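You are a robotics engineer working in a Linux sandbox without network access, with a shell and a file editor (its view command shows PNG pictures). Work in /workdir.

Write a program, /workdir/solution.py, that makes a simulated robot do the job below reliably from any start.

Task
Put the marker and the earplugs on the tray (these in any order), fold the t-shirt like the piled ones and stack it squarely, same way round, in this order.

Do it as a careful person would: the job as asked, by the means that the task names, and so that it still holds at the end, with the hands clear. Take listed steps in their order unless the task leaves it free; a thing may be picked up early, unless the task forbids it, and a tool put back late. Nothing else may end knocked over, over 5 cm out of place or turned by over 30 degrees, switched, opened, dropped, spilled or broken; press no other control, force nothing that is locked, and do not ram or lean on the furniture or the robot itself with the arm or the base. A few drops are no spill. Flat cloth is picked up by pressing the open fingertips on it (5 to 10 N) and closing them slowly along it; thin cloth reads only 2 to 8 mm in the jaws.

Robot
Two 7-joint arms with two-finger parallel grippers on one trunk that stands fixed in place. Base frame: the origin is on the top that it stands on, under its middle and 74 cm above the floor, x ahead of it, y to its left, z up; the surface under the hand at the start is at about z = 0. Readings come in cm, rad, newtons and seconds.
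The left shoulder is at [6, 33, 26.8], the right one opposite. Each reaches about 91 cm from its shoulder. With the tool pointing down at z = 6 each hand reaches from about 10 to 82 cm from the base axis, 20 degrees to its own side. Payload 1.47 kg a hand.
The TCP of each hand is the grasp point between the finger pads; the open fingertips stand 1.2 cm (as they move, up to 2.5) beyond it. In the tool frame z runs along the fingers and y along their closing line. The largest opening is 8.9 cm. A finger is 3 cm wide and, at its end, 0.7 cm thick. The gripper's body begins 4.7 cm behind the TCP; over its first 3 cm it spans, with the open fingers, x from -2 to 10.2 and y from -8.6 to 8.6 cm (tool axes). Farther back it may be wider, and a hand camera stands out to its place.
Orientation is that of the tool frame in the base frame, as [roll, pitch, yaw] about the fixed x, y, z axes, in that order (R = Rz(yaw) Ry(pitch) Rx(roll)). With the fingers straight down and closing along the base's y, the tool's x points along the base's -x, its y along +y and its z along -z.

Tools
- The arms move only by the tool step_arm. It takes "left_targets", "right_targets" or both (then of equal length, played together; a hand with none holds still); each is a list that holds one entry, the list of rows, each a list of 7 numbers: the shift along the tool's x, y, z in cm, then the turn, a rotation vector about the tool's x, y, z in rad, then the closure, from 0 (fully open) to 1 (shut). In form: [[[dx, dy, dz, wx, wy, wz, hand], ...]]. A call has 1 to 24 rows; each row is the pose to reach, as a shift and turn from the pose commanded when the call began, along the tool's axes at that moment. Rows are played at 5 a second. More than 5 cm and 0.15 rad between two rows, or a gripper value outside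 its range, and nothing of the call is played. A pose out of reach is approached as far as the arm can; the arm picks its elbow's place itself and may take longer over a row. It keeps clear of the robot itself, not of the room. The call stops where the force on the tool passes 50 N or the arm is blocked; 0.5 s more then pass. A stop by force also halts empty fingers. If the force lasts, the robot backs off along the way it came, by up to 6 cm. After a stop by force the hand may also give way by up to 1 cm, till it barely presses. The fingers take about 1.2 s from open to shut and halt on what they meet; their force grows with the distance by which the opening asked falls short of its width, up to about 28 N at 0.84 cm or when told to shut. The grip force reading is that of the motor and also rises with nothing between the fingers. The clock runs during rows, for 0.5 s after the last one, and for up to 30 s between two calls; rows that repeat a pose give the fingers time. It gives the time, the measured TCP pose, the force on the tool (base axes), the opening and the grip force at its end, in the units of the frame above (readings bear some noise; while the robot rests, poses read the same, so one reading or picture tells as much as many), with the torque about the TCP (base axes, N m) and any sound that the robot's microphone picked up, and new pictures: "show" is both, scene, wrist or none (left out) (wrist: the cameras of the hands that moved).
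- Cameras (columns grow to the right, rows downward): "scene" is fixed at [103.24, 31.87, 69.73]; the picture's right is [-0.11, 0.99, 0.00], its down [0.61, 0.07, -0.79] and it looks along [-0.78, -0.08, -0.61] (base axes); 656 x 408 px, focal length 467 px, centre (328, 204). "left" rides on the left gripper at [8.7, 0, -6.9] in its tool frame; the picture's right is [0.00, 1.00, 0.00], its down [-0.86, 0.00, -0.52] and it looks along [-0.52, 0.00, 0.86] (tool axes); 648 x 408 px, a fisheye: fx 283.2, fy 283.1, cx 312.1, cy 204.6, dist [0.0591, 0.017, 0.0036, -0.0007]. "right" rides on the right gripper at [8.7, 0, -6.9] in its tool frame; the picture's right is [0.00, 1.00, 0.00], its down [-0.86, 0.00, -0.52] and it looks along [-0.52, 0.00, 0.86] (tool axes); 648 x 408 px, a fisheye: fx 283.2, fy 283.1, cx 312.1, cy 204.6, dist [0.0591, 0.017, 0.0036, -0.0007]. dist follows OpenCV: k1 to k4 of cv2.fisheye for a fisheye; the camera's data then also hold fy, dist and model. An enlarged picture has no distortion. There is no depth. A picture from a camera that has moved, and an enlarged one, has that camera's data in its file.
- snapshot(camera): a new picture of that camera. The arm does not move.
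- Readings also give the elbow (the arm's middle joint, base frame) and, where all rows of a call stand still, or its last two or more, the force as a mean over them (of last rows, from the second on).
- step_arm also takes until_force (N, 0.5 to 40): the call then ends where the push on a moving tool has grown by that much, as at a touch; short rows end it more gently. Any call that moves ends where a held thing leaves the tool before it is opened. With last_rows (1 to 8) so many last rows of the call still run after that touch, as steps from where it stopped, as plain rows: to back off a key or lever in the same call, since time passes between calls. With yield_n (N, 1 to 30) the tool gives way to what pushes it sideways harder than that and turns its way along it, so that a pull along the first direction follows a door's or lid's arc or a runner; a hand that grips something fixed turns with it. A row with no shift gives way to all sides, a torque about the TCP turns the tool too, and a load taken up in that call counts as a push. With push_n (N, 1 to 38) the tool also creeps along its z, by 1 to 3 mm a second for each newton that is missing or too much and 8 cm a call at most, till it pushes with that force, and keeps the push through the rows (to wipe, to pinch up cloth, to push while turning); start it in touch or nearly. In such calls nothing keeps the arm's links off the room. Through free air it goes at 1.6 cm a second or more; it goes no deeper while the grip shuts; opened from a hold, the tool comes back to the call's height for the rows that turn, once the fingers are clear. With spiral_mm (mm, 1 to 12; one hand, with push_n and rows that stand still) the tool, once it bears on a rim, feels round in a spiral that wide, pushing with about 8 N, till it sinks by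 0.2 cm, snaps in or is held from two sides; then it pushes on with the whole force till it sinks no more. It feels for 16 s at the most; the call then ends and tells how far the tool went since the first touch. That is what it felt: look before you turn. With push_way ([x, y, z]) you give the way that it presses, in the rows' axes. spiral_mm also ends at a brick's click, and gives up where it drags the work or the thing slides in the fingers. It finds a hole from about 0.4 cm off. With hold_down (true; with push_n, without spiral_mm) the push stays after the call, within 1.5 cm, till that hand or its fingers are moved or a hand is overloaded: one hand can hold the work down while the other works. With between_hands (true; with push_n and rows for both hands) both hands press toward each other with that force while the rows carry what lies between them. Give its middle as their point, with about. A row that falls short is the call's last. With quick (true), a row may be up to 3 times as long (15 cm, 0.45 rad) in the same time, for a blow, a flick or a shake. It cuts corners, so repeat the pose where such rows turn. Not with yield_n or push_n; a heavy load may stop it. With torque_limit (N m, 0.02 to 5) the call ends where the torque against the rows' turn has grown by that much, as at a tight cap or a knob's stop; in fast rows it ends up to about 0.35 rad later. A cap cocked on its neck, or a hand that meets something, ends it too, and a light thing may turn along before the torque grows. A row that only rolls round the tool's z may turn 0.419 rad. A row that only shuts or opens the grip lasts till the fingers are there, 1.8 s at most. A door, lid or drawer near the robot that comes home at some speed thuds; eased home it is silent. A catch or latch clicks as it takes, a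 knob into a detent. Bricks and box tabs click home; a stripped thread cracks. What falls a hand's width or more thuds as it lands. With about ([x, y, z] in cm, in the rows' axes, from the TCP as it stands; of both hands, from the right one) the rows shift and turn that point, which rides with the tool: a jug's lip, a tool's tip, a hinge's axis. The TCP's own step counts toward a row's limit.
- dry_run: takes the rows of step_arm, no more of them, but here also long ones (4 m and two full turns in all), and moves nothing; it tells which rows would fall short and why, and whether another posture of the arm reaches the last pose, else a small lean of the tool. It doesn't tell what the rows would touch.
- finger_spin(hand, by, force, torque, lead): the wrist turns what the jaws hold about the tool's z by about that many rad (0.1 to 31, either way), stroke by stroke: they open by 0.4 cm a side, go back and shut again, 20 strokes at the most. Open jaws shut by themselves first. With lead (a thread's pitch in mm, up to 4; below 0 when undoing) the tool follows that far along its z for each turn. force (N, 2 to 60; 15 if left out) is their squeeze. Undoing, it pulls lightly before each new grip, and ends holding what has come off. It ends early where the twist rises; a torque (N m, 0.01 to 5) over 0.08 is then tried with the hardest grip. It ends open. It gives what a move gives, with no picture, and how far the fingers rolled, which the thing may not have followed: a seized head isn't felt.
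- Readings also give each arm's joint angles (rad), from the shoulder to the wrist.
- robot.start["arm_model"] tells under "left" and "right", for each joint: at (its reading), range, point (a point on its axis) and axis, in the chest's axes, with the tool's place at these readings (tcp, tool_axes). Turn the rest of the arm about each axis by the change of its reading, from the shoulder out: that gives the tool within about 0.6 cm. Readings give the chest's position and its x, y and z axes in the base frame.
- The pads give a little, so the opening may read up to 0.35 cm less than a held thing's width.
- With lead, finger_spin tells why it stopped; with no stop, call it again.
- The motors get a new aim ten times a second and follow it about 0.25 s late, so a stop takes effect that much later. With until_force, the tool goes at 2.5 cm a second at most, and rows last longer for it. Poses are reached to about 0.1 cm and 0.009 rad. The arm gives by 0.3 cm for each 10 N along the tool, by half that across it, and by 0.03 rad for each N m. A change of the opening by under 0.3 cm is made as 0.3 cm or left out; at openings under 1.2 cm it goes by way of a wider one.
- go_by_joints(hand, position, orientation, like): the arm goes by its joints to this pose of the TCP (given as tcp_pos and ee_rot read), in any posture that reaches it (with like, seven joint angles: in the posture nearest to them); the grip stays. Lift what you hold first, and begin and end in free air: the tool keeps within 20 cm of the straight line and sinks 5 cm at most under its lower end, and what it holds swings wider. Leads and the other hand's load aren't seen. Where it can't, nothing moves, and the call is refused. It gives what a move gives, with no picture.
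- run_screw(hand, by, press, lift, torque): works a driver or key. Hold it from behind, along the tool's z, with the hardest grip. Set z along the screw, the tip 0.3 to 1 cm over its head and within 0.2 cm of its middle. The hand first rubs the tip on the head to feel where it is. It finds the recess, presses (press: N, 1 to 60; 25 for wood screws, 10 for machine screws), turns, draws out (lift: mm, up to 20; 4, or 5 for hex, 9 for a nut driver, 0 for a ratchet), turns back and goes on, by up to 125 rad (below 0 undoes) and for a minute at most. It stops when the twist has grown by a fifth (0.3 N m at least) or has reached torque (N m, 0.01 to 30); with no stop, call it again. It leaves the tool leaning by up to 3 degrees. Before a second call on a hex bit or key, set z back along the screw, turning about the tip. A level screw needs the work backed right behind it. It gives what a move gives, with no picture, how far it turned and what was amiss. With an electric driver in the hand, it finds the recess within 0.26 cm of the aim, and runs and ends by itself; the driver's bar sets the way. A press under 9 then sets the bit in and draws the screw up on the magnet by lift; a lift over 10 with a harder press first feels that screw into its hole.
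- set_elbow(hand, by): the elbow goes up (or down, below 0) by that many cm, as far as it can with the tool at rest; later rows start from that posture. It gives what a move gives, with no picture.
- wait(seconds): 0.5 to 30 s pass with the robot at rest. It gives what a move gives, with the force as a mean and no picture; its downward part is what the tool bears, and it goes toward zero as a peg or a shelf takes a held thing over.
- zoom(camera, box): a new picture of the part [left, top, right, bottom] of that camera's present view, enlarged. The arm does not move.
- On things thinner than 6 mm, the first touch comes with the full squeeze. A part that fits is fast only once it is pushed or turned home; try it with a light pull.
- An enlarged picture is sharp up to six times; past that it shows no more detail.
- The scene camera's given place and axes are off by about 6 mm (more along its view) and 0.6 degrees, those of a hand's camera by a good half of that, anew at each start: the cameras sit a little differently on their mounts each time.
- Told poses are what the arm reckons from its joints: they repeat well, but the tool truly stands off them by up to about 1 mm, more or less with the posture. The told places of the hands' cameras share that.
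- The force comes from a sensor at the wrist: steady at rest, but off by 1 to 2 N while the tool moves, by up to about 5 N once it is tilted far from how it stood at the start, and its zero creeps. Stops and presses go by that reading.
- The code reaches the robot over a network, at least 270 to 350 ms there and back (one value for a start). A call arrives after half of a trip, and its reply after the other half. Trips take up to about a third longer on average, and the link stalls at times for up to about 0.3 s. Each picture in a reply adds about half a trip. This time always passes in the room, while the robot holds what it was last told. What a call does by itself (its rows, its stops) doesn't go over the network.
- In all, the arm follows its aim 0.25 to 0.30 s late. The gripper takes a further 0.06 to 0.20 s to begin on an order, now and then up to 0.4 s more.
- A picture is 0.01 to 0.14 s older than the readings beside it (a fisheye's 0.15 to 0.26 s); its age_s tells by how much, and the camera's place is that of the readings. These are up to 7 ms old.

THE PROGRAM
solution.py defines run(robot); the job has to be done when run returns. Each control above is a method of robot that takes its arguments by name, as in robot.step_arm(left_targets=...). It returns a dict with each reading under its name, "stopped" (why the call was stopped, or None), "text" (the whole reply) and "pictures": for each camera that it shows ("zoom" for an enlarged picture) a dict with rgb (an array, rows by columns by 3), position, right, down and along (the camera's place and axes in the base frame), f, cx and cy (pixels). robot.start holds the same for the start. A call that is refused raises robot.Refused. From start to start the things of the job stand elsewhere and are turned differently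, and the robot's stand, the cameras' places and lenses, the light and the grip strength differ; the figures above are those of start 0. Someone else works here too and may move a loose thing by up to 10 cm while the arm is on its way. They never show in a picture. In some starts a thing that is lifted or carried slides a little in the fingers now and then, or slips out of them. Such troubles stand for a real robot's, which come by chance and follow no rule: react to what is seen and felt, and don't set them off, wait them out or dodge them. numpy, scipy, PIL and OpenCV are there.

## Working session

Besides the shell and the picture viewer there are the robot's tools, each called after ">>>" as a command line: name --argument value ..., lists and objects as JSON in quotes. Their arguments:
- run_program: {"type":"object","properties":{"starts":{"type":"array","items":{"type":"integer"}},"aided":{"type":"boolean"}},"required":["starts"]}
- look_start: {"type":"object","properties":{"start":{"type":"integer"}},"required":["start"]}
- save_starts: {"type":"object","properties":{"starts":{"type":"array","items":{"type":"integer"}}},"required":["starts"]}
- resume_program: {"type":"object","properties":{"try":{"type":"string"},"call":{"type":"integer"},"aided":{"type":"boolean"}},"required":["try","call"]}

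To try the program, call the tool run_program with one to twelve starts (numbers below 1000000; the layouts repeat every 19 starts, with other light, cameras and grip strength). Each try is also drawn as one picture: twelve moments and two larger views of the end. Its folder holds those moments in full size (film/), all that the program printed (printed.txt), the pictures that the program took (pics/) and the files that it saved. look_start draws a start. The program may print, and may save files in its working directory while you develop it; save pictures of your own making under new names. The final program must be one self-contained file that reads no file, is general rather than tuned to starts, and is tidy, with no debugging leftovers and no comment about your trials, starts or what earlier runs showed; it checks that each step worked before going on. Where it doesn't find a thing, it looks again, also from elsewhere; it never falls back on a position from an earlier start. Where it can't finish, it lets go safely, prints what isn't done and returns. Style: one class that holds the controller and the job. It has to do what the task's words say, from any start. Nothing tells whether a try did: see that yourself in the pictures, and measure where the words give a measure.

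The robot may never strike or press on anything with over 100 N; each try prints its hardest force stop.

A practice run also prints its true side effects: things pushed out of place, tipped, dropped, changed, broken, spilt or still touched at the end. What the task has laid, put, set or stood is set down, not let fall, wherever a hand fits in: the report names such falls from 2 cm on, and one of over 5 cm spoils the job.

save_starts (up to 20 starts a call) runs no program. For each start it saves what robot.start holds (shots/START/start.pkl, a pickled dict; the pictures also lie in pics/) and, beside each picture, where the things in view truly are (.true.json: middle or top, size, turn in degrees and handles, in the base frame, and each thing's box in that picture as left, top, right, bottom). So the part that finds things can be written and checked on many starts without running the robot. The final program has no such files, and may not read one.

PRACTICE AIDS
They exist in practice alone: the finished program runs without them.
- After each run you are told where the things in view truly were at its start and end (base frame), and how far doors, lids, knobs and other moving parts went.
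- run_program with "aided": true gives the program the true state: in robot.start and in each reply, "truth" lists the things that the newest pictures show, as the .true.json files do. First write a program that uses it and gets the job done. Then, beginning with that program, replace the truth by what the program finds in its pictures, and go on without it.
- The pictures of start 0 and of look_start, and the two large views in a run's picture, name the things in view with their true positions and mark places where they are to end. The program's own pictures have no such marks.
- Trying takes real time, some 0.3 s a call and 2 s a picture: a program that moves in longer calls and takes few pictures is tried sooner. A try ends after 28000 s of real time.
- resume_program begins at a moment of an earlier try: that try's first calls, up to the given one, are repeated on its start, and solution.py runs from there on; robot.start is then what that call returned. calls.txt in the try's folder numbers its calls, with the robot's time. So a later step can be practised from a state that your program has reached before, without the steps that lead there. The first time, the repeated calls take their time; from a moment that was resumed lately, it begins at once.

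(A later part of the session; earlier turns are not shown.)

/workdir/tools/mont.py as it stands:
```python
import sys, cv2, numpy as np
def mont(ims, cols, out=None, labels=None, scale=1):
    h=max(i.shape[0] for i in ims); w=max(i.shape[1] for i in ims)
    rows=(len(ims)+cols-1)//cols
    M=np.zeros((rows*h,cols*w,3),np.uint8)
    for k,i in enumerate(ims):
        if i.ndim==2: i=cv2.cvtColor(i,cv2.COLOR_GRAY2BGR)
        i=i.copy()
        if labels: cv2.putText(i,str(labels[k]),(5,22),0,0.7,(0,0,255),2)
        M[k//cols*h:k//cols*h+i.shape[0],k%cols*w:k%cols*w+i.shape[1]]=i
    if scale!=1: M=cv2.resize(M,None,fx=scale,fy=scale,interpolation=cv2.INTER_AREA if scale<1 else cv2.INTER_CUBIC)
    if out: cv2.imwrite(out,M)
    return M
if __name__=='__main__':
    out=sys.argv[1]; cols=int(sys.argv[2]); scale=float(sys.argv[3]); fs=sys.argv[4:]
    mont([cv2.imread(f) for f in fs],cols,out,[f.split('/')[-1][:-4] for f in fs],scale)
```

```bash
cd /workdir && cat src/core.py
```

```text
"""Put the marker and the earplugs on the tray, then fold the t-shirt onto the pile.

The shirt is taken by both sleeve tips, laid out face up, folded in half, and then laid
on the pile in a to-and-fro sweep that turns both of its sides under.
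Lengths are in cm and angles in degrees, in the base frame.
"""
import cv2
import numpy as np
from scipy import ndimage
from scipy.spatial.transform import Rotation

HANDS = ('left', 'right')
SIDE = {'left': 1, 'right': -1}
SHOULDER = {'left': np.array([6.0, 33.0]), 'right': np.array([6.0, -33.0])}
OPENING = 8.9
ROUNDS = 2
TOUCH = 2.4                       # height of the TCP when the fingertips meet the table

# Longest shift (cm) and turn (rad) of one row.
FAST, BRISK, SLOW, CREEP = (11, 0.4), (7, 0.3), (4.5, 0.14), (1, 0.14)

# The table as a map: one cell per CELL cm, rows along x and columns along y.
CELL = 0.2
MAP = np.stack(np.meshgrid(np.arange(10, 72, CELL), np.arange(-62, 82, CELL), indexing='ij'), -1)

# Size of the things, and how far across the tray each is put.
THINGS = {'earplugs': {'length': 4.5, 'width': 3.2, 'across': 1.9},
          'marker': {'length': 12.4, 'width': 1.7, 'across': 2.3}}
LOOKOUTS = [(41, 30), (46, 48), (46, 10), (38, 62), (36, -4)]

# The shirt: its outline from a sleeve's cuff over the shoulder to the neck, and where it folds.
SLEEVE_OUTLINE = np.array([(0, 12), (0, 0), (19, -1), (34, -1.5), (37, 3), (41, 6)], float)
BODY_WIDTH = 49.0
HEM_TO_FOLD = 34.0
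SIDE_FOLD = 13.1                  # from the shirt's middle line to where its side is taken
PILE_TOP = 4.0
PILE_SIZE = (37.0, 28.5)

# The sweep over the pile: each hand's distance from the line where it ends, its height and its lean.
SWEEP_END = 12.0
SWEEP = {'left': [(2, 57, 48), (13, 46, 66), (21, 38, 70), (31, 28, 72), (17, 16.5, 50), (3, 5.5, 33), (0.3, 3.8, 30)],
         'right': [(2, 57, 42), (15, 46, 22), (26, 38, 12), (39, 27, 10), (21, 16.5, 0), (3, 5.5, 0), (0.3, 3.8, 0)]}
PARKED = (48, -30, 32)            # the right hand, while the left works alone


def unit(azimuth):
    return np.array([np.cos(np.radians(azimuth)), np.sin(np.radians(azimuth))])


def azimuth(vector):
    return float(np.degrees(np.arctan2(vector[1], vector[0])))


def wrap(angle, period=360):
    return (angle + period / 2) % period - period / 2


def axes(angle):
    """Rows: the direction of that azimuth and the one to its left."""
    return np.array([unit(angle), unit(angle + 90)])


def radial(hand, point):
    return azimuth(np.asarray(point[:2]) - SHOULDER[hand])


def reach(hand, point):
    return float(np.linalg.norm(np.asarray(point[:2]) - SHOULDER[hand]))


def clear_of_shoulder(hand, point, least, most=np.inf):
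    """The point's x and y, moved toward or away from the shoulder till its distance is in that range."""
    return SHOULDER[hand] + unit(radial(hand, point)) * np.clip(reach(hand, point), least, most)


def spin_along(hand, point, angle):
    """The handier of the two spins in which the jaws close across that direction."""
    return radial(hand, point) + wrap(angle - radial(hand, point), 180)


def pose(point, spin=0.0, lean=0.0, toward=None, width=0.0):
    """A hand's pose: x, y, z, lean of the fingers (2), azimuth of the camera side, opening."""
    return np.array([*point, *(lean * unit(spin if toward is None else toward)), spin, width], float)


def changed(old, point=None, by=(0, 0, 0), z=None, width=None):
    new = old.copy()
    new[:3] = (old[:3] if point is None else point) + np.asarray(by)
    new[2] = new[2] if z is None else z
    new[6] = old[6] if width is None else width
    return new


def rotation(hand_pose):
    lean = Rotation.from_rotvec([hand_pose[4], -hand_pose[3], 0], degrees=True)
    return lean * Rotation.from_euler('xz', [180, hand_pose[5]], degrees=True)


def easy_pose(hand, point, spin, width=0.0):
    """The pose at that point with the least lean that keeps the arm well within its range."""
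    leans = np.arange(-50, 116.0)
    sin, cos = np.sin(np.radians(leans)), np.cos(np.radians(leans))
    out = reach(hand, point) - 24.7 * sin - 7.6 * cos
    up = point[2] - 26.8 + 24.7 * cos - 7.6 * sin
    span = np.hypot(out, up)
    bend = np.arccos(np.clip((29.8 ** 2 + span ** 2 - 35.1 ** 2) / (2 * 29.8 * span), -1, 1))
    elbow_back = np.degrees(np.arctan2(up, out) + bend) - 90
    cost = (0.5 * (leans / 30) ** 2 + np.maximum(span - 56, 0) ** 2 / 3
            + np.maximum(20 - span, 0) ** 2 / 3 + np.maximum(elbow_back - 18, 0) ** 2 / 15)
    return pose(point, spin, leans[cost.argmin()], radial(hand, point), width)


def finger_length(width):
    """How far the fingertips stand beyond the TCP at that opening."""
    return np.sqrt(5.5 ** 2 - (width / 2 - 0.9) ** 2) - 3.0


def project(picture, points):
    """Columns and rows of base-frame points in a hand camera's fisheye picture."""
    offset = points - picture['position']
    x, y, z = (offset @ picture[axis] for axis in ('right', 'down', 'along'))
    off_axis = np.hypot(x, y) + 1e-9
    theta = np.arctan2(off_axis, z)
    scale = theta * np.polyval([*picture['dist'][::-1], 1], theta ** 2) / off_axis
    columns = np.where(theta < 1.08, picture['cx'] + picture['f'] * scale * x, -10)
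    return columns.astype(np.float32), (picture['cy'] + picture['fy'] * scale * y).astype(np.float32)


def level(height):
    """The map's cells as points at that height."""
    return np.dstack([MAP, np.full(MAP.shape[:2], height)])


def tints(picture):
    """Per pixel: log of blue over red, of green over red, and of green."""
    red, green, blue = cv2.split(np.log(cv2.GaussianBlur(picture['rgb'].astype(np.float32), (0, 0), 0.7) + 2))
    return np.dstack([blue - red, green - red, green])


def blobs(mask, least_area, join=0.0):
    """The connected parts of a map mask, largest first; parts within `join` cm count as one."""
    grown = ndimage.binary_dilation(mask, iterations=round(join / 2 / CELL)) if join else mask
    labels, _ = ndimage.label(grown)
    areas = np.bincount(labels[mask], minlength=1) * CELL ** 2
    return [mask & (labels == k) for k in np.argsort(-areas) if areas[k] >= least_area]


def rectangle(points):
    """Centre, azimuth of the long side, length and width of the least rectangle round the points."""
    centre, (a, b), angle = cv2.minAreaRect(points.astype(np.float32))
    return np.array(centre), wrap(angle if a >= b else angle + 90, 180), max(a, b), min(a, b)


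def within(points, centre, angle, size):
    return (np.abs((points - centre) @ axes(angle).T) <= np.asarray(size) / 2).all(-1)


def middle(points, angle):
    """The middle of the points' extent, along and across that direction."""
    return np.percentile(points @ axes(angle).T, [2, 98], axis=0).mean(0) @ axes(angle)


def corner(points, direction, side=0):
    """Where to pinch the cloth's outermost tip in that direction, and the azimuth from the tip into the cloth.

    With a side (1 is anticlockwise from that azimuth), the pinch keeps to the edge on that side of the tip.
    """
    depth = points @ direction
    tip = points[depth.argmax()]
    tip = points[(depth > depth.max() - 0.3) & (np.linalg.norm(points - tip, axis=1) < 1.5)].mean(0)
    distance = np.linalg.norm(points - tip, axis=1)
    inward = azimuth(points[distance < 5].mean(0) - tip)
    if not side:
        return tip + 2.8 * unit(inward), inward
    edge = max((side * wrap(azimuth(point - tip) - inward) for point in points[np.abs(distance - 3.3) < 0.2]), default=0)
    return tip + 3.3 * unit(inward + side * (min(edge, 60) - 13)), inward


def fit_line(along, across):
    """Slope and offset of the straight line through most of the points."""
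    keep = np.abs(across - np.median(across)) < 6
    for _ in range(3):
        line = np.polyfit(along[keep], across[keep], 1)
        error = np.abs(across - np.polyval(line, along))
        keep = error <= max(0.6, np.percentile(error, 70))
    return line


def match_sleeve(cloth, allowed):
    """Best fit of SLEEVE_OUTLINE to the cloth's edge: misfit, where to pinch, the way into the sleeve, handedness."""
    depth = (ndimage.distance_transform_edt(cloth) - ndimage.distance_transform_edt(~cloth)) * CELL
    marks, wanted = [], []
    for start, end in zip(SLEEVE_OUTLINE, SLEEVE_OUTLINE[1:]):
        length = np.linalg.norm(end - start)
        inward = unit(azimuth(end - start) + 90)
        for share in np.arange(1.5, length - 1, 3) / length:
            marks += [start + share * (end - start) + side * inward for side in (1, -1)]
            wanted += [1, -1]
    rim = MAP[(depth > 0) & (depth < 1.2 * CELL) & allowed][::3]
    if not len(rim):
        raise RuntimeError('no edge of the shirt is within reach')
    best = (np.inf, None, None, 0)
    for handedness in (1, -1):
        for angle in range(0, 360, 3):
            cells = np.rint((rim[:, None] + (np.array(marks) * [1, handedness]) @ axes(angle) - MAP[0, 0]) / CELL)
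            rows, columns = np.clip(cells, 0, np.array(cloth.shape) - 1).astype(int).T
            misfit = np.sqrt(np.mean(np.minimum((depth[rows, columns].T - wanted) ** 2, 16), axis=1))
            if misfit.min() < best[0]:
                best = (misfit.min(), rim[misfit.argmin()], unit(angle + 45 * handedness), handedness)
    misfit, tip, inward, handedness = best
    points = MAP[cloth]
    return (misfit, *corner(points[np.linalg.norm(points - tip, axis=1) < 9], -inward, -handedness), handedness)


class Job:
    def __init__(self, robot):
        self.robot = robot
        self.state = robot.start
        self.pictures = {}
        self.table_tint = {}
        self.poses = {}
        for hand in HANDS:
            self.poses[hand] = self.measured_pose(hand, self.jaws(hand))
        self.tray = None
        self.pile = None
        self.lane = None
        self.left_to_do = ['put the earplugs on the tray', 'put the marker on the tray', 'fold and stack the t-shirt']

    # ------------------------------------------------------------------ motion

    def jaws(self, hand):
        return self.state[hand + '_gripper_width']

    def measured_pose(self, hand, width):
        point = self.state[hand + '_tcp_pos']
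        turn = Rotation.from_euler('xyz', self.state[hand + '_ee_rot'])
        fingers = turn.apply([0, 0, 1])
        lean = np.degrees(np.arccos(np.clip(-fingers[2], -1, 1))) * unit(azimuth(fingers))
        upright = Rotation.from_rotvec([lean[1], -lean[0], 0], degrees=True).inv() * turn
        near = self.poses[hand][5] if hand in self.poses else radial(hand, point)
        return np.array([*point, *lean, near + wrap(azimuth(upright.apply([1, 0, 0])) - near), width])

    def play(self, paths, show=None, **options):
        """Play one pose per row; tells whether the hands got to the end."""
        count = len(next(iter(paths.values())))
        chunks = np.array_split(np.arange(count), -(-count // 24))
        for chunk in chunks:
            for hand, path in paths.items():
                origin, back = self.poses[hand][:3], rotation(self.poses[hand]).inv()
                options[hand + '_targets'] = [[
                    [*back.apply(path[i][:3] - origin).tolist(), *(back * rotation(path[i])).as_rotvec().tolist(),
                     float(np.clip(1 - path[i][6] / OPENING, 0, 1))] for i in chunk]]
            if show and chunk is chunks[-1]:
                options['show'] = show
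            self.state = self.robot.step_arm(**options)
            self.pictures.update(self.state.get('pictures') or {})
            arrived = not self.state['stopped']
            for hand, path in paths.items():
                goal = path[chunk[-1]]
                real = self.measured_pose(hand, goal[6])
                miss = max(np.linalg.norm(real[:3] - goal[:3]), 15 * (rotation(real).inv() * rotation(goal)).magnitude())
                self.poses[hand] = goal.copy() if miss < 0.4 and not self.state['stopped'] else real
                arrived = arrived and miss < 3
            if not arrived:
                return False
        return True

    def move(self, goals, pace=FAST, rest=0, **options):
        """Move the hands in step through their poses (one, or a list), then rest for some rows."""
        ways = {hand: [self.poses[hand], *np.reshape(way, (-1, 7))] for hand, way in goals.items()}
        legs = max(len(way) for way in ways.values())
        ways = {hand: way + way[-1:] * (legs - len(way)) for hand, way in ways.items()}
        paths = {hand: [] for hand in ways}
        for leg in range(1, legs):
            rows = 1
            for way in ways.values():
                turns = [rotation(between) for between in np.linspace(way[leg - 1], way[leg], 9)]
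                turn = 8 * max((a.inv() * b).magnitude() for a, b in zip(turns, turns[1:]))
                shift = np.linalg.norm(way[leg][:3] - way[leg - 1][:3])
                rows = max(rows, int(np.ceil(shift / pace[0])), int(np.ceil(turn / pace[1])))
            for hand, way in ways.items():
                paths[hand] += list(np.linspace(way[leg - 1], way[leg], rows + 1)[1:])
        if pace[0] > 5:
            options['quick'] = True
        return self.play({hand: path + path[-1:] * rest for hand, path in paths.items()}, **options)

    def glide(self, hand, points, spin=None):
        """Easy poses along straight lines through the points, turning evenly to the spin."""
        start = self.poses[hand]
        corners = np.array([start[:3], *points], float)
        stops = [p for a, b in zip(corners, corners[1:]) for p in ((a + b) / 2, b)]
        spins = np.linspace(start[5], start[5] if spin is None else spin, len(stops) + 1)[1:]
        return [easy_pose(hand, point, turn, start[6]) for point, turn in zip(stops, spins)]

    def carry(self, goals, pace=BRISK, **options):
        """Move with cloth in the jaws."""
        self.move(goals, pace, **options)
        if self.state['stopped'] or not all(self.holds(hand) for hand in goals if self.poses[hand][6] == 0):
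            raise RuntimeError('the shirt was lost or held back on the way')

    def holds(self, hand):
        return self.poses[hand][6] == 0 and self.jaws(hand) > 0.06

    def go_upright(self, hand, goal):
        """Take a free hand to that pose with its elbow straight above the arm, well away from the walls."""
        out = radial(hand, goal)
        like = [-SIDE[hand] * np.radians(out), -0.3, 0, 1.8, 0, 1.4, SIDE[hand] * np.radians(goal[5] - out)]
        try:
            self.state = self.robot.go_by_joints(
                hand=hand, position=goal[:3].tolist(), orientation=rotation(goal).as_euler('xyz').tolist(),
                like=[float(angle) for angle in like])
            self.poses[hand] = changed(goal, width=self.poses[hand][6])
            self.poses[hand] = self.measured_pose(hand, self.poses[hand][6])
        except self.robot.Refused:
            pass
        self.move({hand: goal})

    def pinch(self, spots, width=4.0, rows=4, clear=15):
        """Press each hand's open fingertips on the cloth at its (point, spin) and close them along it."""
< truncated lines 321-504 >
...[1] - above[1]) > 20 else halfway[0]
            self.move({'left': [changed(now, z=max(now[2], 7.3)), halfway, above]}, SLOW, rest=2, show='wrist')
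            if not self.holds('left'):
                self.open_and_rise(4.0)
                return
            masks = self.see('left', level(2.8))
            expected = within(MAP, *self.tray, (17, 11)) & masks['seen']
            if (masks['tray'] & ~expected).sum() < 0.08 * expected.sum() and masks['tray'][expected].mean() > 0.5:
                break
            self.tray = self.search('left', self.find_tray, LOOKOUTS, 'tray')
        self.move({'left': changed(above, z=5)}, SLOW)
        self.move({'left': changed(above, z=TOUCH + 0.4)}, CREEP, until_force=3)
        self.open_and_rise(max(self.jaws('left'), THINGS[name]['width']) + 1.2)

    # ------------------------------------------------------------------ getting hold of both sleeves

    def free_to_pinch(self, hand, points):
        """Which points the hand can press on, well clear of the tray, the pile and the table's edge."""
        distance = np.linalg.norm(points - SHOULDER[hand], axis=-1)
        return ((distance > 21) & (distance < 72) & (points[..., 0] > 15) & (points[..., 0] < 62)
                & (points[..., 1] < self.lane + 28) & ~within(points, *self.tray, (25, 19))
                & ~within(points, *self.pile, np.add(PILE_SIZE, 6)))

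    def take_any_tip(self):
        """The left hand takes the part of the lying shirt that sticks out farthest."""
        for _ in range(4):
            self.look(left=(41, self.lane + 16), right=(38, self.lane - 16))
            x, y = MAP[self.find_shirt(HANDS)[0]].mean(0)
            self.look(left=(x + 8, y + 14), right=(x - 6, y - 13))
            points = MAP[self.find_shirt(HANDS)[0]]
            offsets = points - points.mean(0)
            farthest = offsets[(np.linalg.norm(offsets, axis=1) * self.free_to_pinch('left', points)).argmax()]
            near = np.linalg.norm(offsets - farthest, axis=1) < 6
            self.move({'right': pose(PARKED, 0, 10, width=4.0)})
            if self.pinch_tip('left', *corner(points[near], unit(azimuth(farthest)), 1), clear=19):
                return
        raise RuntimeError('the t-shirt could not be picked up')

    def take_lowest_tip(self):
        """Hang the shirt from the left hand, trail its end over the table, and take that with the right."""
        top, end = np.array([43.0, -5, 88]), np.array([33.0, min(self.lane + 30, 42)])
        for height, least_trail in ((62, 20), (62, 20), (56, 16), (46, 12), (34, 10)):
            now = self.poses['left'][:3]
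            rise = [*(0.4 * now[:2] + 0.6 * top[:2]), max(now[2], 35)]
            self.carry({'left': self.glide('left', [rise, top], radial('left', top)),
                        'right': pose(PARKED, 0, 10, width=4.0)}, rest=12)
            self.carry({'left': self.glide('left', [[*end, height]], 0)}, SLOW)
            self.look(36, right=(39, end[1] - 34))
            tip, inward = corner(MAP[self.find_shirt(['right'])[0]], unit(azimuth(top[:2] - end)))
            if end[1] - tip[1] > least_trail and self.free_to_pinch('right', tip) and self.pinch_tip('right', tip, inward):
                return
        raise RuntimeError('the hanging end of the t-shirt could not be taken')

    def spread(self, centre, height, span):
        """Lift the cloth between both hands clear of the table and draw it taut; gives its span."""
        ways = {}
        for hand in HANDS:
            now = self.poses[hand]
            ways[hand] = self.glide(hand, [[*now[:2], max(now[2], 25)], [52, centre + SIDE[hand] * span / 2, height]], 0)
        self.carry(ways)
        return self.stretch(2, (82 - span) / 2)

    def lay_slantwise(self):
        """Lay what hangs between a sleeve and the far hem corner on the table; the right hand lets go."""
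        left = self.lane + 29
        span = min(np.linalg.norm(self.poses['left'][:3] - self.poses['right'][:3]) - 3, 64)
        span = self.spread(left - 35, 60, span)
        self.carry_both((left, left - span + 3), [(55, 50), (34, 28)])
        self.carry({'right': self.glide('right', [[28, left - span + 13, 16]])})
        self.move({'right': changed(self.poses['right'], by=(0, 0, 0.1), width=4.0)}, SLOW, rest=3)
        self.look(right=(41, left - 38))

    def take_sleeves(self):
        """One round toward holding the shirt by both sleeve tips; tells whether that was reached."""
        if not self.holds('left'):
            self.take_any_tip()
        self.take_lowest_tip()
        self.lay_slantwise()
        shirt, letters = self.find_shirt(['right'])
        misfit, tip, inward, handedness = match_sleeve(shirt, self.free_to_pinch('left', MAP) | self.free_to_pinch('right', MAP))
        if misfit > 1.0:
            raise RuntimeError('no sleeve lies open')
        if handedness == 1 and letters.sum() * CELL ** 2 < 2:
            return self.pinch_tip('right', tip, inward)
        self.carry({'left': self.glide('left', [[30, self.lane + 18, 12]]), 'right': pose(PARKED, 0, 10, width=4.0)})
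        self.let_go(['left'])
        self.pinch_tip('left', tip, inward)
        return False

    # ------------------------------------------------------------------ folding

    def lay_open(self):
        """Draw the shirt by its sleeves over the table's edge, so that it lies flat with the hem hanging."""
        span = self.spread(self.lane, 66, 60)
        if not 60 < span < 78:
            raise RuntimeError('the hands do not hold the sleeve tips')
        left, right = self.lane + span / 2 - 0.7, self.lane - span / 2 + 0.7
        self.carry_both((left, right), [(70, 56), (66, 30), (33, 14)])
        self.carry({'left': pose([30, left - 6, 12], 0, 25, 180), 'right': pose([30, right + 5, 9], 0, 20, 200)}, SLOW)
        self.let_go(HANDS)

    def find_fold_line(self):
        """Where the line that halves the open shirt meets its side edges, and the shirt's direction."""
        self.look(left=(43, self.lane + 15), right=(43, self.lane - 15))
        xs, ys = MAP[:, 0, 0], MAP[0, :, 1]
        shirts = {hand: self.find_shirt([hand])[0] for hand in HANDS}
        edges = {}
        for hand, shirt in shirts.items():
            rows = np.flatnonzero((xs > 40) & (xs < 59) & shirt.any(1))
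            if len(rows) < 60:
                raise RuntimeError('the shirt does not lie open')
            outermost = np.array([SIDE[hand] * (SIDE[hand] * ys[shirt[row]]).max() for row in rows])
            edges[hand] = fit_line(xs[rows], outermost)
        slope = edges['left'][0]
        width = np.polyval(edges['left'] - edges['right'], 50)
        if abs(slope) > 0.25 or not BODY_WIDTH - 6 < width < BODY_WIDTH + 4:
            raise RuntimeError('the shirt does not lie straight')
        centre = np.polyval(edges['left'], 62) - BODY_WIDTH / 2
        brink = MAP[shirts['left'] & (np.abs(MAP[..., 1] - centre - 12) < 8)][:, 0].max()
        hem = self.find_hem(brink, centre)
        spots = {}
        for hand in HANDS:
            x = brink + np.polyval(hem, centre + SIDE[hand] * 22) - HEM_TO_FOLD
            inside = 2.2 if hand == 'left' else min(width, BODY_WIDTH) - 2.2
            spots[hand] = np.array([x, np.polyval(edges['left'], x) - inside])
        if not all(30 < spot[0] < 52 for spot in spots.values()):
            raise RuntimeError('the hem is not where it should be')
        return spots

    def find_hem(self, brink, centre):
        """How deep the hem hangs below the table's edge, as a line over y, seen from beyond the edge."""
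        view = pose([brink + 6.5, centre + 8, 4], width=4.0)
        self.move({'left': [changed(view, z=20), view]}, rest=2, show='wrist')
        ys, depths = np.arange(centre - 19, centre + 21, CELL), np.arange(0, 28, CELL)
        masks = self.see('left', np.stack(np.broadcast_arrays(brink, ys, -depths[:, None]), -1))
        self.move({'left': changed(view, z=20)})
        first_bare = (~masks['cloth']).argmax(0)
        clear = masks['seen'][first_bare, np.arange(len(ys))]
        if clear.sum() < 40:
            raise RuntimeError('the hem was not found')
        return fit_line(ys[clear], depths[first_bare][clear])

    def fold_in_half(self):
        """Lift the shirt by its middle line and lay it down double, collar on top and toward the robot."""
        spots = self.find_fold_line()
        if not self.pinch({hand: (spot, -90 * SIDE[hand]) for hand, spot in spots.items()}, width=5.0):
            raise RuntimeError('the sides of the shirt could not be taken')
        centre = float(np.clip(self.lane - 12.5, 2, 5.5))
        self.carry({hand: self.glide(hand, [[42, self.lane + SIDE[hand] * 21, 24], [40, centre + SIDE[hand] * 21, 52]])
                    for hand in HANDS})
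        half = self.stretch(1.5, 5) / 2 - 0.4
        sides = centre + half, centre - half
        self.carry_both(sides, [(23, 46), (23, 40)], rest=2)
        self.carry_both(sides, [(51.5, 10)], pace=SLOW)
        self.carry({'left': pose([56.5, sides[0], 3.8], -90, 25, 180), 'right': pose([56.5, sides[1], 7], 90, 25, 180)}, SLOW)
        self.let_go(HANDS)
        return centre

    def find_half_fold(self, centre):
        """The middle of the doubled shirt, the azimuth from its collar to its fold, and its length."""
        self.look(43, left=(41, centre + 38), right=(36, centre + 4))
        shirt, letters = self.find_shirt(['right'])
        words = blobs(letters, 25, join=2)
        if not words:
            raise RuntimeError('the print does not show on the doubled shirt')
        xs, ys = MAP[:, 0, 0], MAP[0, :, 1]
        columns = np.flatnonzero((np.abs(ys - MAP[words[0]][:, 1].mean() - 6) < 14) & shirt.any(0))
        fold = fit_line(ys[columns], np.array([xs[shirt[:, column]].max() for column in columns]))
        angle = -np.degrees(np.arctan(fold[0]))
        origin = middle(MAP[words[0]], angle)
        along, across = ((MAP[shirt] - origin) @ axes(angle).T).T
        collar = along[np.abs(across) < 10].min()
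        end = (np.polyval(fold, origin[1]) - origin[0]) * unit(angle)[0]
        if abs(angle) > 15 or not 32.5 < end - collar < 39:
            raise RuntimeError('the shirt is not folded in half')
        return origin + (collar + end) / 2 * unit(angle), angle, end - collar

    def take_side(self, centre, angle, length):
        """Pinch all four layers at both ends of the line where the left side is to turn under."""
        stations = {'left': 5.5 - length / 2, 'right': length / 2 - 2.5}
        hands = HANDS
        for width in (5.5, 6.5, 5.0):
            self.pinch({hand: (centre + np.array([stations[hand], SIDE_FOLD]) @ axes(angle), angle) for hand in hands},
                       width, rows=8, clear=10)
            hands = [hand for hand in hands if self.jaws(hand) < 0.5]
            if not hands:
                return stations
            self.let_go(hands)
            for hand in hands:
                stations[hand] += 1.5 * SIDE[hand]
        raise RuntimeError('the layers of the shirt could not be taken together')

    def sweep_poses(self, stations, stop):
        """Both hands' poses at one stop of the sweep; they stay as far apart as they took the shirt."""
        centre, angle = self.pile
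        holds = {hand: np.array([stations[hand], SWEEP_END - SWEEP[hand][stop][0], SWEEP[hand][stop][1]]) for hand in HANDS}
        span = holds['right'] - holds['left']
        holds['right'][0] = holds['left'][0] + np.sqrt(span[0] ** 2 - span[1] ** 2 - span[2] ** 2)
        goals = {}
        for hand, hold in holds.items():
            point = [*(centre + hold[:2] @ axes(angle)), hold[2] + PILE_TOP]
            goal = pose(point, angle, SWEEP[hand][stop][2], radial(hand, point))
            goals[hand] = changed(goal, by=[0, 0, -2] - 2 * rotation(goal).apply([0, 0, 1]))
        return goals

    def lay_on_pile(self, stations):
        """Hang the shirt by its side line and sweep it over the pile and back, so both sides go under."""
        lift = {}
        for hand, leans in (('left', (0, 28)), ('right', (15, 40))):
            points = self.poses[hand][:3] + [[1, -6, 20], [1, -20, 46]]
            lift[hand] = [pose(point, self.poses[hand][5], lean, radial(hand, point)) for point, lean in zip(points, leans)]
        self.carry(lift)
        stops = [self.sweep_poses(stations, stop) for stop in range(len(SWEEP['left']))]
        self.carry(stops[0], SLOW, rest=12)
        for part in (stops[1:4], stops[4:]):
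            self.carry({hand: [stop[hand] for stop in part] for hand in HANDS}, SLOW)
        self.let_go(HANDS)

    def put_down(self):
        """Lay whatever the hands still hold on the free middle of the table, and open them."""
        holding = [hand for hand in HANDS if self.holds(hand)]
        empty = [hand for hand in HANDS if hand not in holding and self.poses[hand][6] == 0]
        if empty:
            self.let_go(empty)
        if holding == ['left']:
            return
        if holding:
            self.move({hand: self.glide(hand, [[46, self.lane + SIDE[hand] * 16, 55], [32, self.lane + SIDE[hand] * 16, 10]], 0)
                       for hand in holding}, BRISK)
            self.let_go(holding)

    def fold_and_stack(self):
        for _ in range(ROUNDS):
            try:
                if self.take_sleeves():
                    self.lay_open()
                    self.lay_on_pile(self.take_side(*self.find_half_fold(self.fold_in_half())))
                    self.look(48, left=(41, 20), right=self.pile[0])
                    return
            except RuntimeError as trouble:
                print('Starting the shirt over:', trouble)
                self.put_down()
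        raise RuntimeError('no attempt at the t-shirt worked')

    def survey(self):
        self.look(left=LOOKOUTS[0], right=(35, -28))
        self.pile = self.find_pile('right') or self.search('right', self.find_pile, [(36, -18), (36, -38), (42, -28)], 'pile')
        self.tray = self.find_tray('left') or self.search('left', self.find_tray, LOOKOUTS[1:], 'tray')

    def choose_lane(self):
        """The y of the strip between pile and tray on which the shirt is spread."""
        beside = within(MAP, *self.pile, PILE_SIZE) & (np.abs(MAP[..., 0] - 41) < 4)
        tray = within(MAP, *self.tray, (17, 11))
        self.lane = min(MAP[beside][:, 1].max() + BODY_WIDTH / 2 + 4, MAP[tray][:, 1].min() - BODY_WIDTH / 2 - 2.5)

    def run(self):
        try:
            self.survey()
            side = self.put_on_tray('earplugs', self.find_earplugs)
            self.left_to_do.pop(0)
            self.put_on_tray('marker', self.find_marker, side)
            self.left_to_do.pop(0)
            self.choose_lane()
            self.fold_and_stack()
            self.left_to_do.pop(0)
        except RuntimeError as trouble:
            print(f'Stopped, as {trouble}. Not done: {", ".join(self.left_to_do)}.')


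def run(robot):
    Job(robot).run()
```

```bash
cd /workdir && cat src/dev.py src/var.py src/kin_test.py; cat tools/final.py tools/sum.sh; ls tools runs
```

```text
# ===================== development only =====================
import sys, time, pickle, functools
LOG = open('log.txt', 'w'); T0 = time.time(); STACK = []
def note(*a): print('   ', *a, file=LOG, flush=True)
def brief(v):
    if isinstance(v, np.ndarray): return f'<{int(v.sum())}>' if v.size > 30 else str(np.round(v, 2).tolist())
    if isinstance(v, (float, np.floating)): return f'{v:.2f}'
    if isinstance(v, (tuple, list)): return '(' + ', '.join(map(brief, v)) + ')'
    if isinstance(v, dict): return '{' + ', '.join(f'{k}:{brief(x)}' for k, x in v.items()) + '}'
    return getattr(v, '__name__', str(v))
class Spy:
    SCENES = True
    def __init__(s, robot): s.r = robot; s.start = robot.start; s.Refused = robot.Refused; s.n = 0; s.job = None
    def __getattr__(s, name):
        def call(**kw):
            if name == 'step_arm' and s.SCENES and 'show' not in kw and STACK[-1:] == ['carry']: kw['show'] = 'scene'
            L = getattr(s.r, name)(**kw); s.n += 1
            f = lambda v: ' '.join(f'{x:.1f}' for x in v)
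            tag = '.'.join(STACK[-2:])
            if 'left_tcp_pos' in L:
                print(f"#{s.n} t={L['t']:.1f}/{time.time()-T0:.0f} {tag}", '' if name == 'step_arm' else name,
                      *[f"|{h[0].upper()} {f(L[h+'_tcp_pos'])} w{L[h+'_gripper_width']} F {f(L[h+'_ft_force'])}" for h in HANDS],
                      (L['stopped'] or '')[:80], file=LOG, flush=True)
                if 'lay_on_pile' in STACK: note('      EL', L['left_elbow'], L['right_elbow'], np.round(L['left_joint angles'], 2).tolist())
                for line in L['text'].split('\n'):
                    if 'short' in line or 'thud' in line: note('TEXT', line[:200])
                for h in HANDS:
                    e = L[h + '_elbow']
                    if e[0] < -11 or (h == 'right' and e[0] < 0 and e[1] < -44): note('ELBOW', h, e)
            if L.get('pictures'):
                j = s.job
                pickle.dump({'pictures': L['pictures'], 'truth': L.get('truth'), 'state': {k: v for k, v in L.items() if k not in ('pictures', 'truth')},
                             'tint': dict(j.table_tint), 'pile': j.pile, 'tray': j.tray, 'lane': j.lane}, open(f'{s.n:03d}_{tag}.pkl', 'wb'))
                for t in L.get('truth') or []:
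                    if 'own_corners' in t and 'folded' not in t['name']: note('      HS', t['own_corners'], 'N', t['neck'])
            return L
        return call
def traced(name, fn, quiet=False):
    @functools.wraps(fn)
    def inner(*a, **k):
        STACK.append(name)
        try: out = fn(*a, **k)
        except RuntimeError as e:
            note('!!', name, e); raise
        finally: STACK.pop()
        if out is not None and not quiet: note('=', name, brief(out))
        return out
    return inner
for _n, _f in list(vars(Job).items()):
    if callable(_f) and _n not in ('__init__', 'jaws', 'measured_pose', 'play', 'move', 'glide', 'holds', 'see', 'across_tray', 'free_to_pinch', 'sweep_poses', 'carry_both', 'run', 'search'):
        setattr(Job, _n, traced(_n, _f))
match_sleeve = traced('match_sleeve', match_sleeve); fit_line = traced('fit_line', fit_line); corner = traced('corner', corner)
STARTS = [40.65,35.52,34.59,39.58,35.18,38.71,18.65,35.79,32.64,37.16,40.82,34.05,36.38,36.84,35.49,43.43,41.07,36.89,43.66]
def which(robot): return int(np.argmin(np.abs(np.array(STARTS) - robot.start['left_tcp_pos'][0])))
def make(robot, cls=None):
    spy = Spy(robot); spy.job = (cls or Job)(spy); return spy.job
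class Halt(Exception): pass
class Once(Job):
    def fold_in_half(s):
        s.late = True; return super().fold_in_half()
    def put_down(s):
        if getattr(s, 'late', 0): s.look(43, left=(41, 35), right=(38, -10)); raise Halt()
        super().put_down()
def run(robot):
    try: make(robot, Once).run()
    except Halt: pass

def run(robot):
    k = which(robot); v = 'ABCD'[[0, 1, 2, 3, 4, 5, 6, 7, 9, 12, 15, 18].index(k) % 4]; note('= variant', v)
    L, R = SWEEP['left'], SWEEP['right']
    if v == 'B': L[3] = (30, 30, 72); L[2] = (22, 38, 70); R[3] = (36, 30, 10); R[4] = (19.5, 17.5, 0); L[4] = (16.5, 17.5, 50)
    if v == 'C': R[3] = (40, 23, 10); L[3] = (32, 26, 72); R[4] = (21.5, 14.5, 0); L[4] = (17.5, 15.5, 50)
    if v == 'D': R[4] = (24, 25, 5); L[4] = (21, 25, 58)
    try: make(robot, Once).run()
    except Halt: pass

class Dry(Job):
    """all motions without cloth"""
    def holds(s, hand): return s.poses[hand][6] == 0
    def stretch(s, force, most):
        a = unit(azimuth(s.poses['left'][:2] - s.poses['right'][:2]))
        s.move({h: changed(s.poses[h], by=(*(SIDE[h] * 3 * a), 0)) for h in HANDS}, SLOW)
        return float(np.linalg.norm(s.poses['left'][:3] - s.poses['right'][:3]))
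    def find_shirt(s, hands):
        m = np.linalg.norm(MAP - s.blob[0], axis=-1) < s.blob[1]
        return m | (np.linalg.norm(MAP - s.blob[2], axis=-1) < 3), m & False
def run(robot):
    k = which(robot); j = make(robot, Dry)
    piles = [(40,-27,97),(36,-28,85),(39,-32,81),(36,-34,76),(38,-33,84),(40,-28,99),(37,-24,106),(42,-28,92),(37,-30,99),(40,-32,92),(42,-29,90),(37,-27,98)]
    trays = [(48,56),(43,60),(48,56),(51,50),(49,47),(46,65),(47,66),(51,63),(43,56),(45,62),(48,51),(43,55)]
    j.pile = (np.array(piles[k][:2], float) + [0.7, 0], piles[k][2] - 90.); j.tray = (np.array(trays[k], float), 30.)
    j.look(left=LOOKOUTS[0], right=(35, -28)); j.choose_lane(); print('lane', j.lane)
    def say(n): print(' --', n, j.robot.n)
    j.blob = ((30, 18), 10, (22, 10) if k % 2 else (37, 27)); say('any'); j.take_any_tip()
    j.blob = ((34, 23), 7, (34, 15)); say('low'); j.take_lowest_tip(); say('slant'); j.lay_slantwise()
    j.pinch_tip('right', np.array([54, j.lane - 21]), 135); say('open'); j.lay_open()
    def fl():
        j.look(left=(43, j.lane + 15), right=(43, j.lane - 15))
        view = pose([65 + 6.5, j.lane + 8, 4], width=4.0); j.move({'left': [changed(view, z=20), view]}); j.move({'left': changed(view, z=20)})
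        return {h: np.array([41, j.lane + SIDE[h] * 22.3]) for h in HANDS}
    j.find_fold_line = fl; say('half'); c = j.fold_in_half(); j.look(43, left=(41, c + 38), right=(35, c + 4))
    j.jaws = lambda h: 0.7
    say('side'); st = j.take_side(np.array([40, c]), 0., 35.6); say('pile'); j.lay_on_pile(st); j.look(43, left=(41, 20), right=j.pile[0] - [3, 0])
"""final.py run starts: the result over the pile's outline, from the hand and the scene camera"""
import sys,glob,pickle; sys.path.insert(0,'/workdir/tools')
from mont import *; from geo import *
ims=[];L=[]
pat=sys.argv[3] if len(sys.argv)>3 else 'fold_and_stack.look'
for k in sys.argv[2].split(','):
    for f in sorted(glob.glob(f'/workdir/runs/{sys.argv[1]}_start{k}/*{pat}.pkl'))[-1:]:
        D=pickle.load(open(f,'rb')); c,a=D['pile']
        for t in D['truth'] or []:
            if 'folded' in t['name'] and t['centre'][2]>2: a=t['yaw']-90; c=np.array(t['centre'][:2])+0.7*np.array([np.cos(np.radians(a)),np.sin(np.radians(a))])
        v=np.array([np.cos(np.radians(a)),np.sin(np.radians(a))]); u=np.array([-v[1],v[0]]); s=9
        V,U=np.meshgrid(np.arange(-24,24,1/s),np.arange(-21,21,1/s),indexing='ij')
        P=np.dstack([c+V[...,None]*v+U[...,None]*u,np.full(V.shape,5.0)])
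        uv=project(D['pictures']['right'],P).astype(np.float32)
        im=cv2.remap(np.ascontiguousarray(D['pictures']['right']['rgb'][:,:,::-1]),uv[...,0],uv[...,1],cv2.INTER_CUBIC)
        im=cv2.convertScaleAbs(im,alpha=1.35)
        cv2.rectangle(im,(int((21-14.3)*s),int((24-19.3)*s)),(int((21+14.3)*s),int((24+17.9)*s)),(0,0,255),1)
        cv2.line(im,(21*s,0),(21*s,40),(0,0,255),1)
        ims.append(im); L.append(k)
mont(ims,min(5,len(ims)),'/workdir/view/a.png',L,1)
r=$1; shift
for k in "$@"; do echo -n "== $k "; awk '/take_any_tip/{f=1} f' runs/${r}_start$k/log.txt | grep -E "^ +(=|!!|ELBOW|TEXT)" | grep -vE "= stretch|find_shirt|= corner|= pinch |!! take_sleeves|!! fold_in|= pinch_tip True|fit_line|take_side|= fold_in" | cut -c1-100 | tr -s ' ' | tr '\n' ';' | sed 's/; = /; /g'; echo; done
runs:
002_start0
003_start0
003_start1
003_start2
003_start3
004_start0
004_start1
004_start2
004_start3
004_start4
004_start5
004_start7
004_start8
005_start0
005_start1
005_start3
005_start4
005_start5
005_start7
005_start8
005_start9
006_start0
007_start0
007_start1
007_start10
007_start11
007_start2
007_start3
007_start4
007_start5
007_start6
007_start7
007_start8
007_start9
008_start3
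009_start3
010_start3
011_start0
011_start1
011_start12
011_start15
011_start17
011_start18
011_start2
011_start3
011_start4
011_start6
011_start7
011_start9
012_start0
012_start1
012_start12
012_start15
012_start18
012_start2
012_start3
012_start4
012_start5
012_start6
012_start7
012_start9
013_start0
013_start1
013_start12
013_start15
013_start18
013_start2
013_start3
013_start4
013_start5
013_start6
013_start7
013_start9

tools:
base.py
check.py
exp007.py
fake.py
final.py
geo.py
head.py
kin.py
mont.py
off.py
p1.py
show.py
stack.py
sum.sh
sweep.py
tail.py
```

```bash
cd /workdir && sed -n 315,510p src/core.py
```

```text
            pass
        self.move({hand: goal})

    def pinch(self, spots, width=4.0, rows=4, clear=15):
        """Press each hand's open fingertips on the cloth at its (point, spin) and close them along it."""
        above = {hand: pose([*point, clear], spin, width=width) for hand, (point, spin) in spots.items()}
        on_pile = {hand: within(point, *self.pile, np.add(PILE_SIZE, 3)) for hand, (point, _) in spots.items()}
        for hand, start in above.items():
            self.go_upright(hand, start)
        self.move({hand: changed(start, z=TOUCH + 1.4 + PILE_TOP * on_pile[hand]) for hand, start in above.items()})
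        widths = [width] * 7 + list(np.linspace(width, 0, rows + 1)[1:])
        self.play({hand: [changed(self.poses[hand], by=(0, 0, finger_length(w) - finger_length(width)), width=w)
                          for w in widths] for hand in spots}, push_n=8)
        for hand in spots:
            self.poses[hand] = self.measured_pose(hand, 0.0)
        return all(self.holds(hand) for hand in spots)

    def pinch_tip(self, hand, point, inward, clear=15):
        if self.pinch({hand: (point, spin_along(hand, point, inward))}, clear=clear):
            return True
        self.let_go([hand])
        return False

    def let_go(self, hands):
        """Open the jaws, draw the fingers back along themselves and rise."""
        self.move({hand: changed(self.poses[hand], by=(0, 0, 0.1), width=4.0) for hand in hands}, SLOW, rest=3)
        ways = {}
        for hand in hands:
            now = self.poses[hand]
            back = now[:3] - 5 * rotation(now).apply([0, 0, 1])
            above = [*clear_of_shoulder(hand, back, 34), back[2] + 7]
            ways[hand] = [changed(now, back), easy_pose(hand, above, now[5], now[6])]
        self.move(ways, BRISK)

    def stretch(self, force, most):
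        """Draw the hands apart until the cloth between them is taut; gives their distance."""
        apart = unit(azimuth(self.poses['left'][:2] - self.poses['right'][:2]))
        self.move({hand: changed(self.poses[hand], by=(*(SIDE[hand] * most * apart), 0)) for hand in HANDS},
                  CREEP, until_force=force)
        if not all(self.holds(hand) for hand in HANDS):
            raise RuntimeError('the shirt slipped out when drawn taut')
        return float(np.linalg.norm(self.poses['left'][:3] - self.poses['right'][:3]))

    def carry_both(self, sides, path, **options):
        """Carry the cloth with both hands along a path of (x, z), each at its own y."""
        self.carry({hand: self.glide(hand, [(x, y, z) for x, z in path]) for hand, y in zip(HANDS, sides)}, **options)

    # ------------------------------------------------------------------ vision

    def look(self, height=41, **places):
        """Take a picture of the table from above each named hand's place."""
        goals = {}
        for hand, place in places.items():
            goals[hand] = pose([*clear_of_shoulder(hand, place, 34, 58), height], 0, 10, width=min(self.poses[hand][6], 4))
        self.move(goals, rest=2, show='wrist')
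        for hand, goal in goals.items():
            if np.abs(self.state[hand + '_joint angles'])[[2, 4]].max() > 0.55:
                self.go_upright(hand, goal)

    def see(self, hand, points):
        """What the hand's latest picture shows at these points, as a mask for each kind of thing."""
        picture = self.pictures[hand]
        columns, rows = project(picture, points)
        found = cv2.remap(tints(picture), columns, rows, cv2.INTER_LINEAR, borderValue=(np.nan,) * 3)
        below = rows - picture['cy'] - 18
        fingers = np.abs(columns - picture['cx']) < 28 + 10 * self.poses[hand][6] + 0.75 * below
        found[(below > 0) & fingers | (below > 130)] = np.nan
        seen = np.isfinite(found[..., 0])
        if hand not in self.table_tint:
            self.table_tint[hand] = np.median(found[seen & within(points[..., :2], (35, 10), 0, (46, 124))], axis=0)
        blue, green, light = np.moveaxis(found - self.table_tint[hand], -1, 0)
        return {'seen': seen,
                'cloth': (blue > 0.3) & (green > 0.17) & (green < blue + 0.05),
                'print': (green > 0.17) & (blue < green - 0.4) & (light > -0.6),
                'tray': (green < -0.36) & (blue < -0.6),
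                'marker': (green > -0.33) & (green < 0.05) & (blue < -0.6),
                'earplugs': (green > 0.12) & (blue < green - 0.08) & (blue > -0.45),
                'dark': (light < -1.1) & (blue > -0.5)}

    def search(self, hand, finder, places, name):
        """Look from one place after another until the finder finds its thing."""
        for place in places:
            self.look(**{hand: place})
            found = finder(hand)
            if found is not None:
                return found
        raise RuntimeError(f'the {name} was not found')

    def find_tray(self, hand):
        for part in blobs(self.see(hand, level(2.8))['tray'], 50, join=3):
            centre, angle, length, width = rectangle(MAP[part])
            if 15 < length < 20 and 9.5 < width < 13.5:
                return centre, angle
        return None

    def find_earplugs(self, hand):
        masks = self.see(hand, level(1.2))
        cloth = ndimage.binary_fill_holes(ndimage.binary_opening(masks['cloth'], iterations=3))
        for part in blobs(masks['earplugs'] & ~ndimage.binary_dilation(cloth, iterations=4), 2, join=1.6):
            centre, angle, length, width = rectangle(MAP[part])
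            if 3.5 < length < 7 and 2 < width < 5.5:
                return centre, angle
        return None

    def find_marker(self, hand):
        masks = self.see(hand, level(0.9))
        for part in blobs(ndimage.binary_opening(masks['marker'], iterations=2), 6):
            centre, angle, length, width = rectangle(MAP[part])
            if 6.5 < length < 10.5 and width < 3:
                ends = [sign * unit(angle) for sign in (1, -1)]
                cap = max(ends, key=lambda end: masks['dark'][within(MAP, centre + 6.3 * end, angle, (3, 1.2))].sum())
                return centre + 2 * cap, angle
        return None

    def find_pile(self, hand):
        """Middle of the pile's top shirt, told by its print, and the azimuth from its collar to its fold."""
        masks = self.see(hand, level(PILE_TOP))
        solid = ndimage.binary_opening(ndimage.binary_fill_holes(masks['cloth'] | masks['print']), iterations=2)
        for part in blobs(solid, 650):
            centre, angle, length, width = rectangle(MAP[part])
            letters = MAP[part & masks['print']]
            filled = part[within(MAP, centre, angle, (length, width)) & masks['seen']].mean()
            if filled > 0.88 and 31 < length < 40 and len(letters) * CELL ** 2 > 20:
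                return middle(letters, angle) - 1.4 * unit(angle), angle
        return None

    def find_shirt(self, hands):
        """Masks of the loose shirt and of its print: what all these hands' cameras agree on, less the pile."""
        views = [self.see(hand, level(0.5)) for hand in hands]
        letters = np.any([view['print'] for view in views], axis=0) & ~within(MAP, *self.tray, (21, 15))
        shirt = np.any([view['seen'] for view in views], axis=0) & ~within(MAP, *self.pile, np.add(PILE_SIZE, 3))
        for view in views:
            shirt &= ndimage.binary_fill_holes(view['cloth'] | view['print']) | ~view['seen']
        parts = blobs(ndimage.binary_opening(shirt, iterations=2), 40)
        if not parts:
            raise RuntimeError('the t-shirt was not found')
        return parts[0], parts[0] & letters

    # ------------------------------------------------------------------ the marker and the earplugs

    def put_on_tray(self, name, finder, taken_side=0):
        """Put a thing on the tray, beside what lies at `taken_side` across it; gives its own side."""
        for _ in range(6):
            centre, angle = self.search('left', finder, LOOKOUTS, name)
            self.tray = self.find_tray('left') or self.tray
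            half = (THINGS[name]['length'] / 2 - 1) * unit(angle)
            if within(np.array([centre + half, centre - half]), *self.tray, (16.5, 10.5)).all():
                return 1 if (centre - self.tray[0]) @ self.across_tray() > 0 else -1
            if self.pick(name, finder, centre, angle):
                self.set_on_tray(name, -taken_side or -1)
        raise RuntimeError(f'the {name} could not be put on the tray')

    def across_tray(self):
        return unit(90 + wrap(self.tray[1], 180))

    def pick(self, name, finder, centre, angle):
        width = THINGS[name]['width']
        for _ in range(4):
            self.move({'left': pose([*centre, 16], spin_along('left', centre, angle), width=width + 2.8)},
                      rest=2, show='wrist')
            found = finder('left')
            if found is None:
                return False
            moved = np.linalg.norm(found[0] - centre) > 2 or abs(wrap(found[1] - angle, 180)) > 15
            centre, angle = found
            if not moved:
                break
        spin = self.poses['left'][5] + wrap(angle - self.poses['left'][5], 180)
        grasp = pose([*centre, 6], spin, width=width + 2.8)
        self.move({'left': grasp}, BRISK)
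        self.move({'left': changed(grasp, z=TOUCH + 0.4)}, CREEP, until_force=6)
        self.move({'left': changed(self.poses['left'], width=0.0)}, SLOW)
        if width - 0.5 < self.jaws('left') < width + 1.5:
            return True
        self.open_and_rise(width + 2.8)
        return False

    def open_and_rise(self, width):
        self.move({'left': changed(self.poses['left'], width=width)}, SLOW)
        self.move({'left': changed(self.poses['left'], z=18)}, BRISK)

    def set_on_tray(self, name, side):
        """Carry the held thing low to the tray, and lower it until it bears."""
        for _ in range(3):
            now = self.poses['left']
            spot = self.tray[0] + side * THINGS[name]['across'] * self.across_tray()
            above = pose([*spot, 7.3], spin_along('left', spot, self.tray[1]))
            halfway = (changed(now, z=7.3) + above) / 2
            halfway[0] = max(halfway[0], 52) if abs(now[1] - above[1]) > 20 else halfway[0]
            self.move({'left': [changed(now, z=max(now[2], 7.3)), halfway, above]}, SLOW, rest=2, show='wrist')
            if not self.holds('left'):
                self.open_and_rise(4.0)
                return
            masks = self.see('left', level(2.8))
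            expected = within(MAP, *self.tray, (17, 11)) & masks['seen']
            if (masks['tray'] & ~expected).sum() < 0.08 * expected.sum() and masks['tray'][expected].mean() > 0.5:
```

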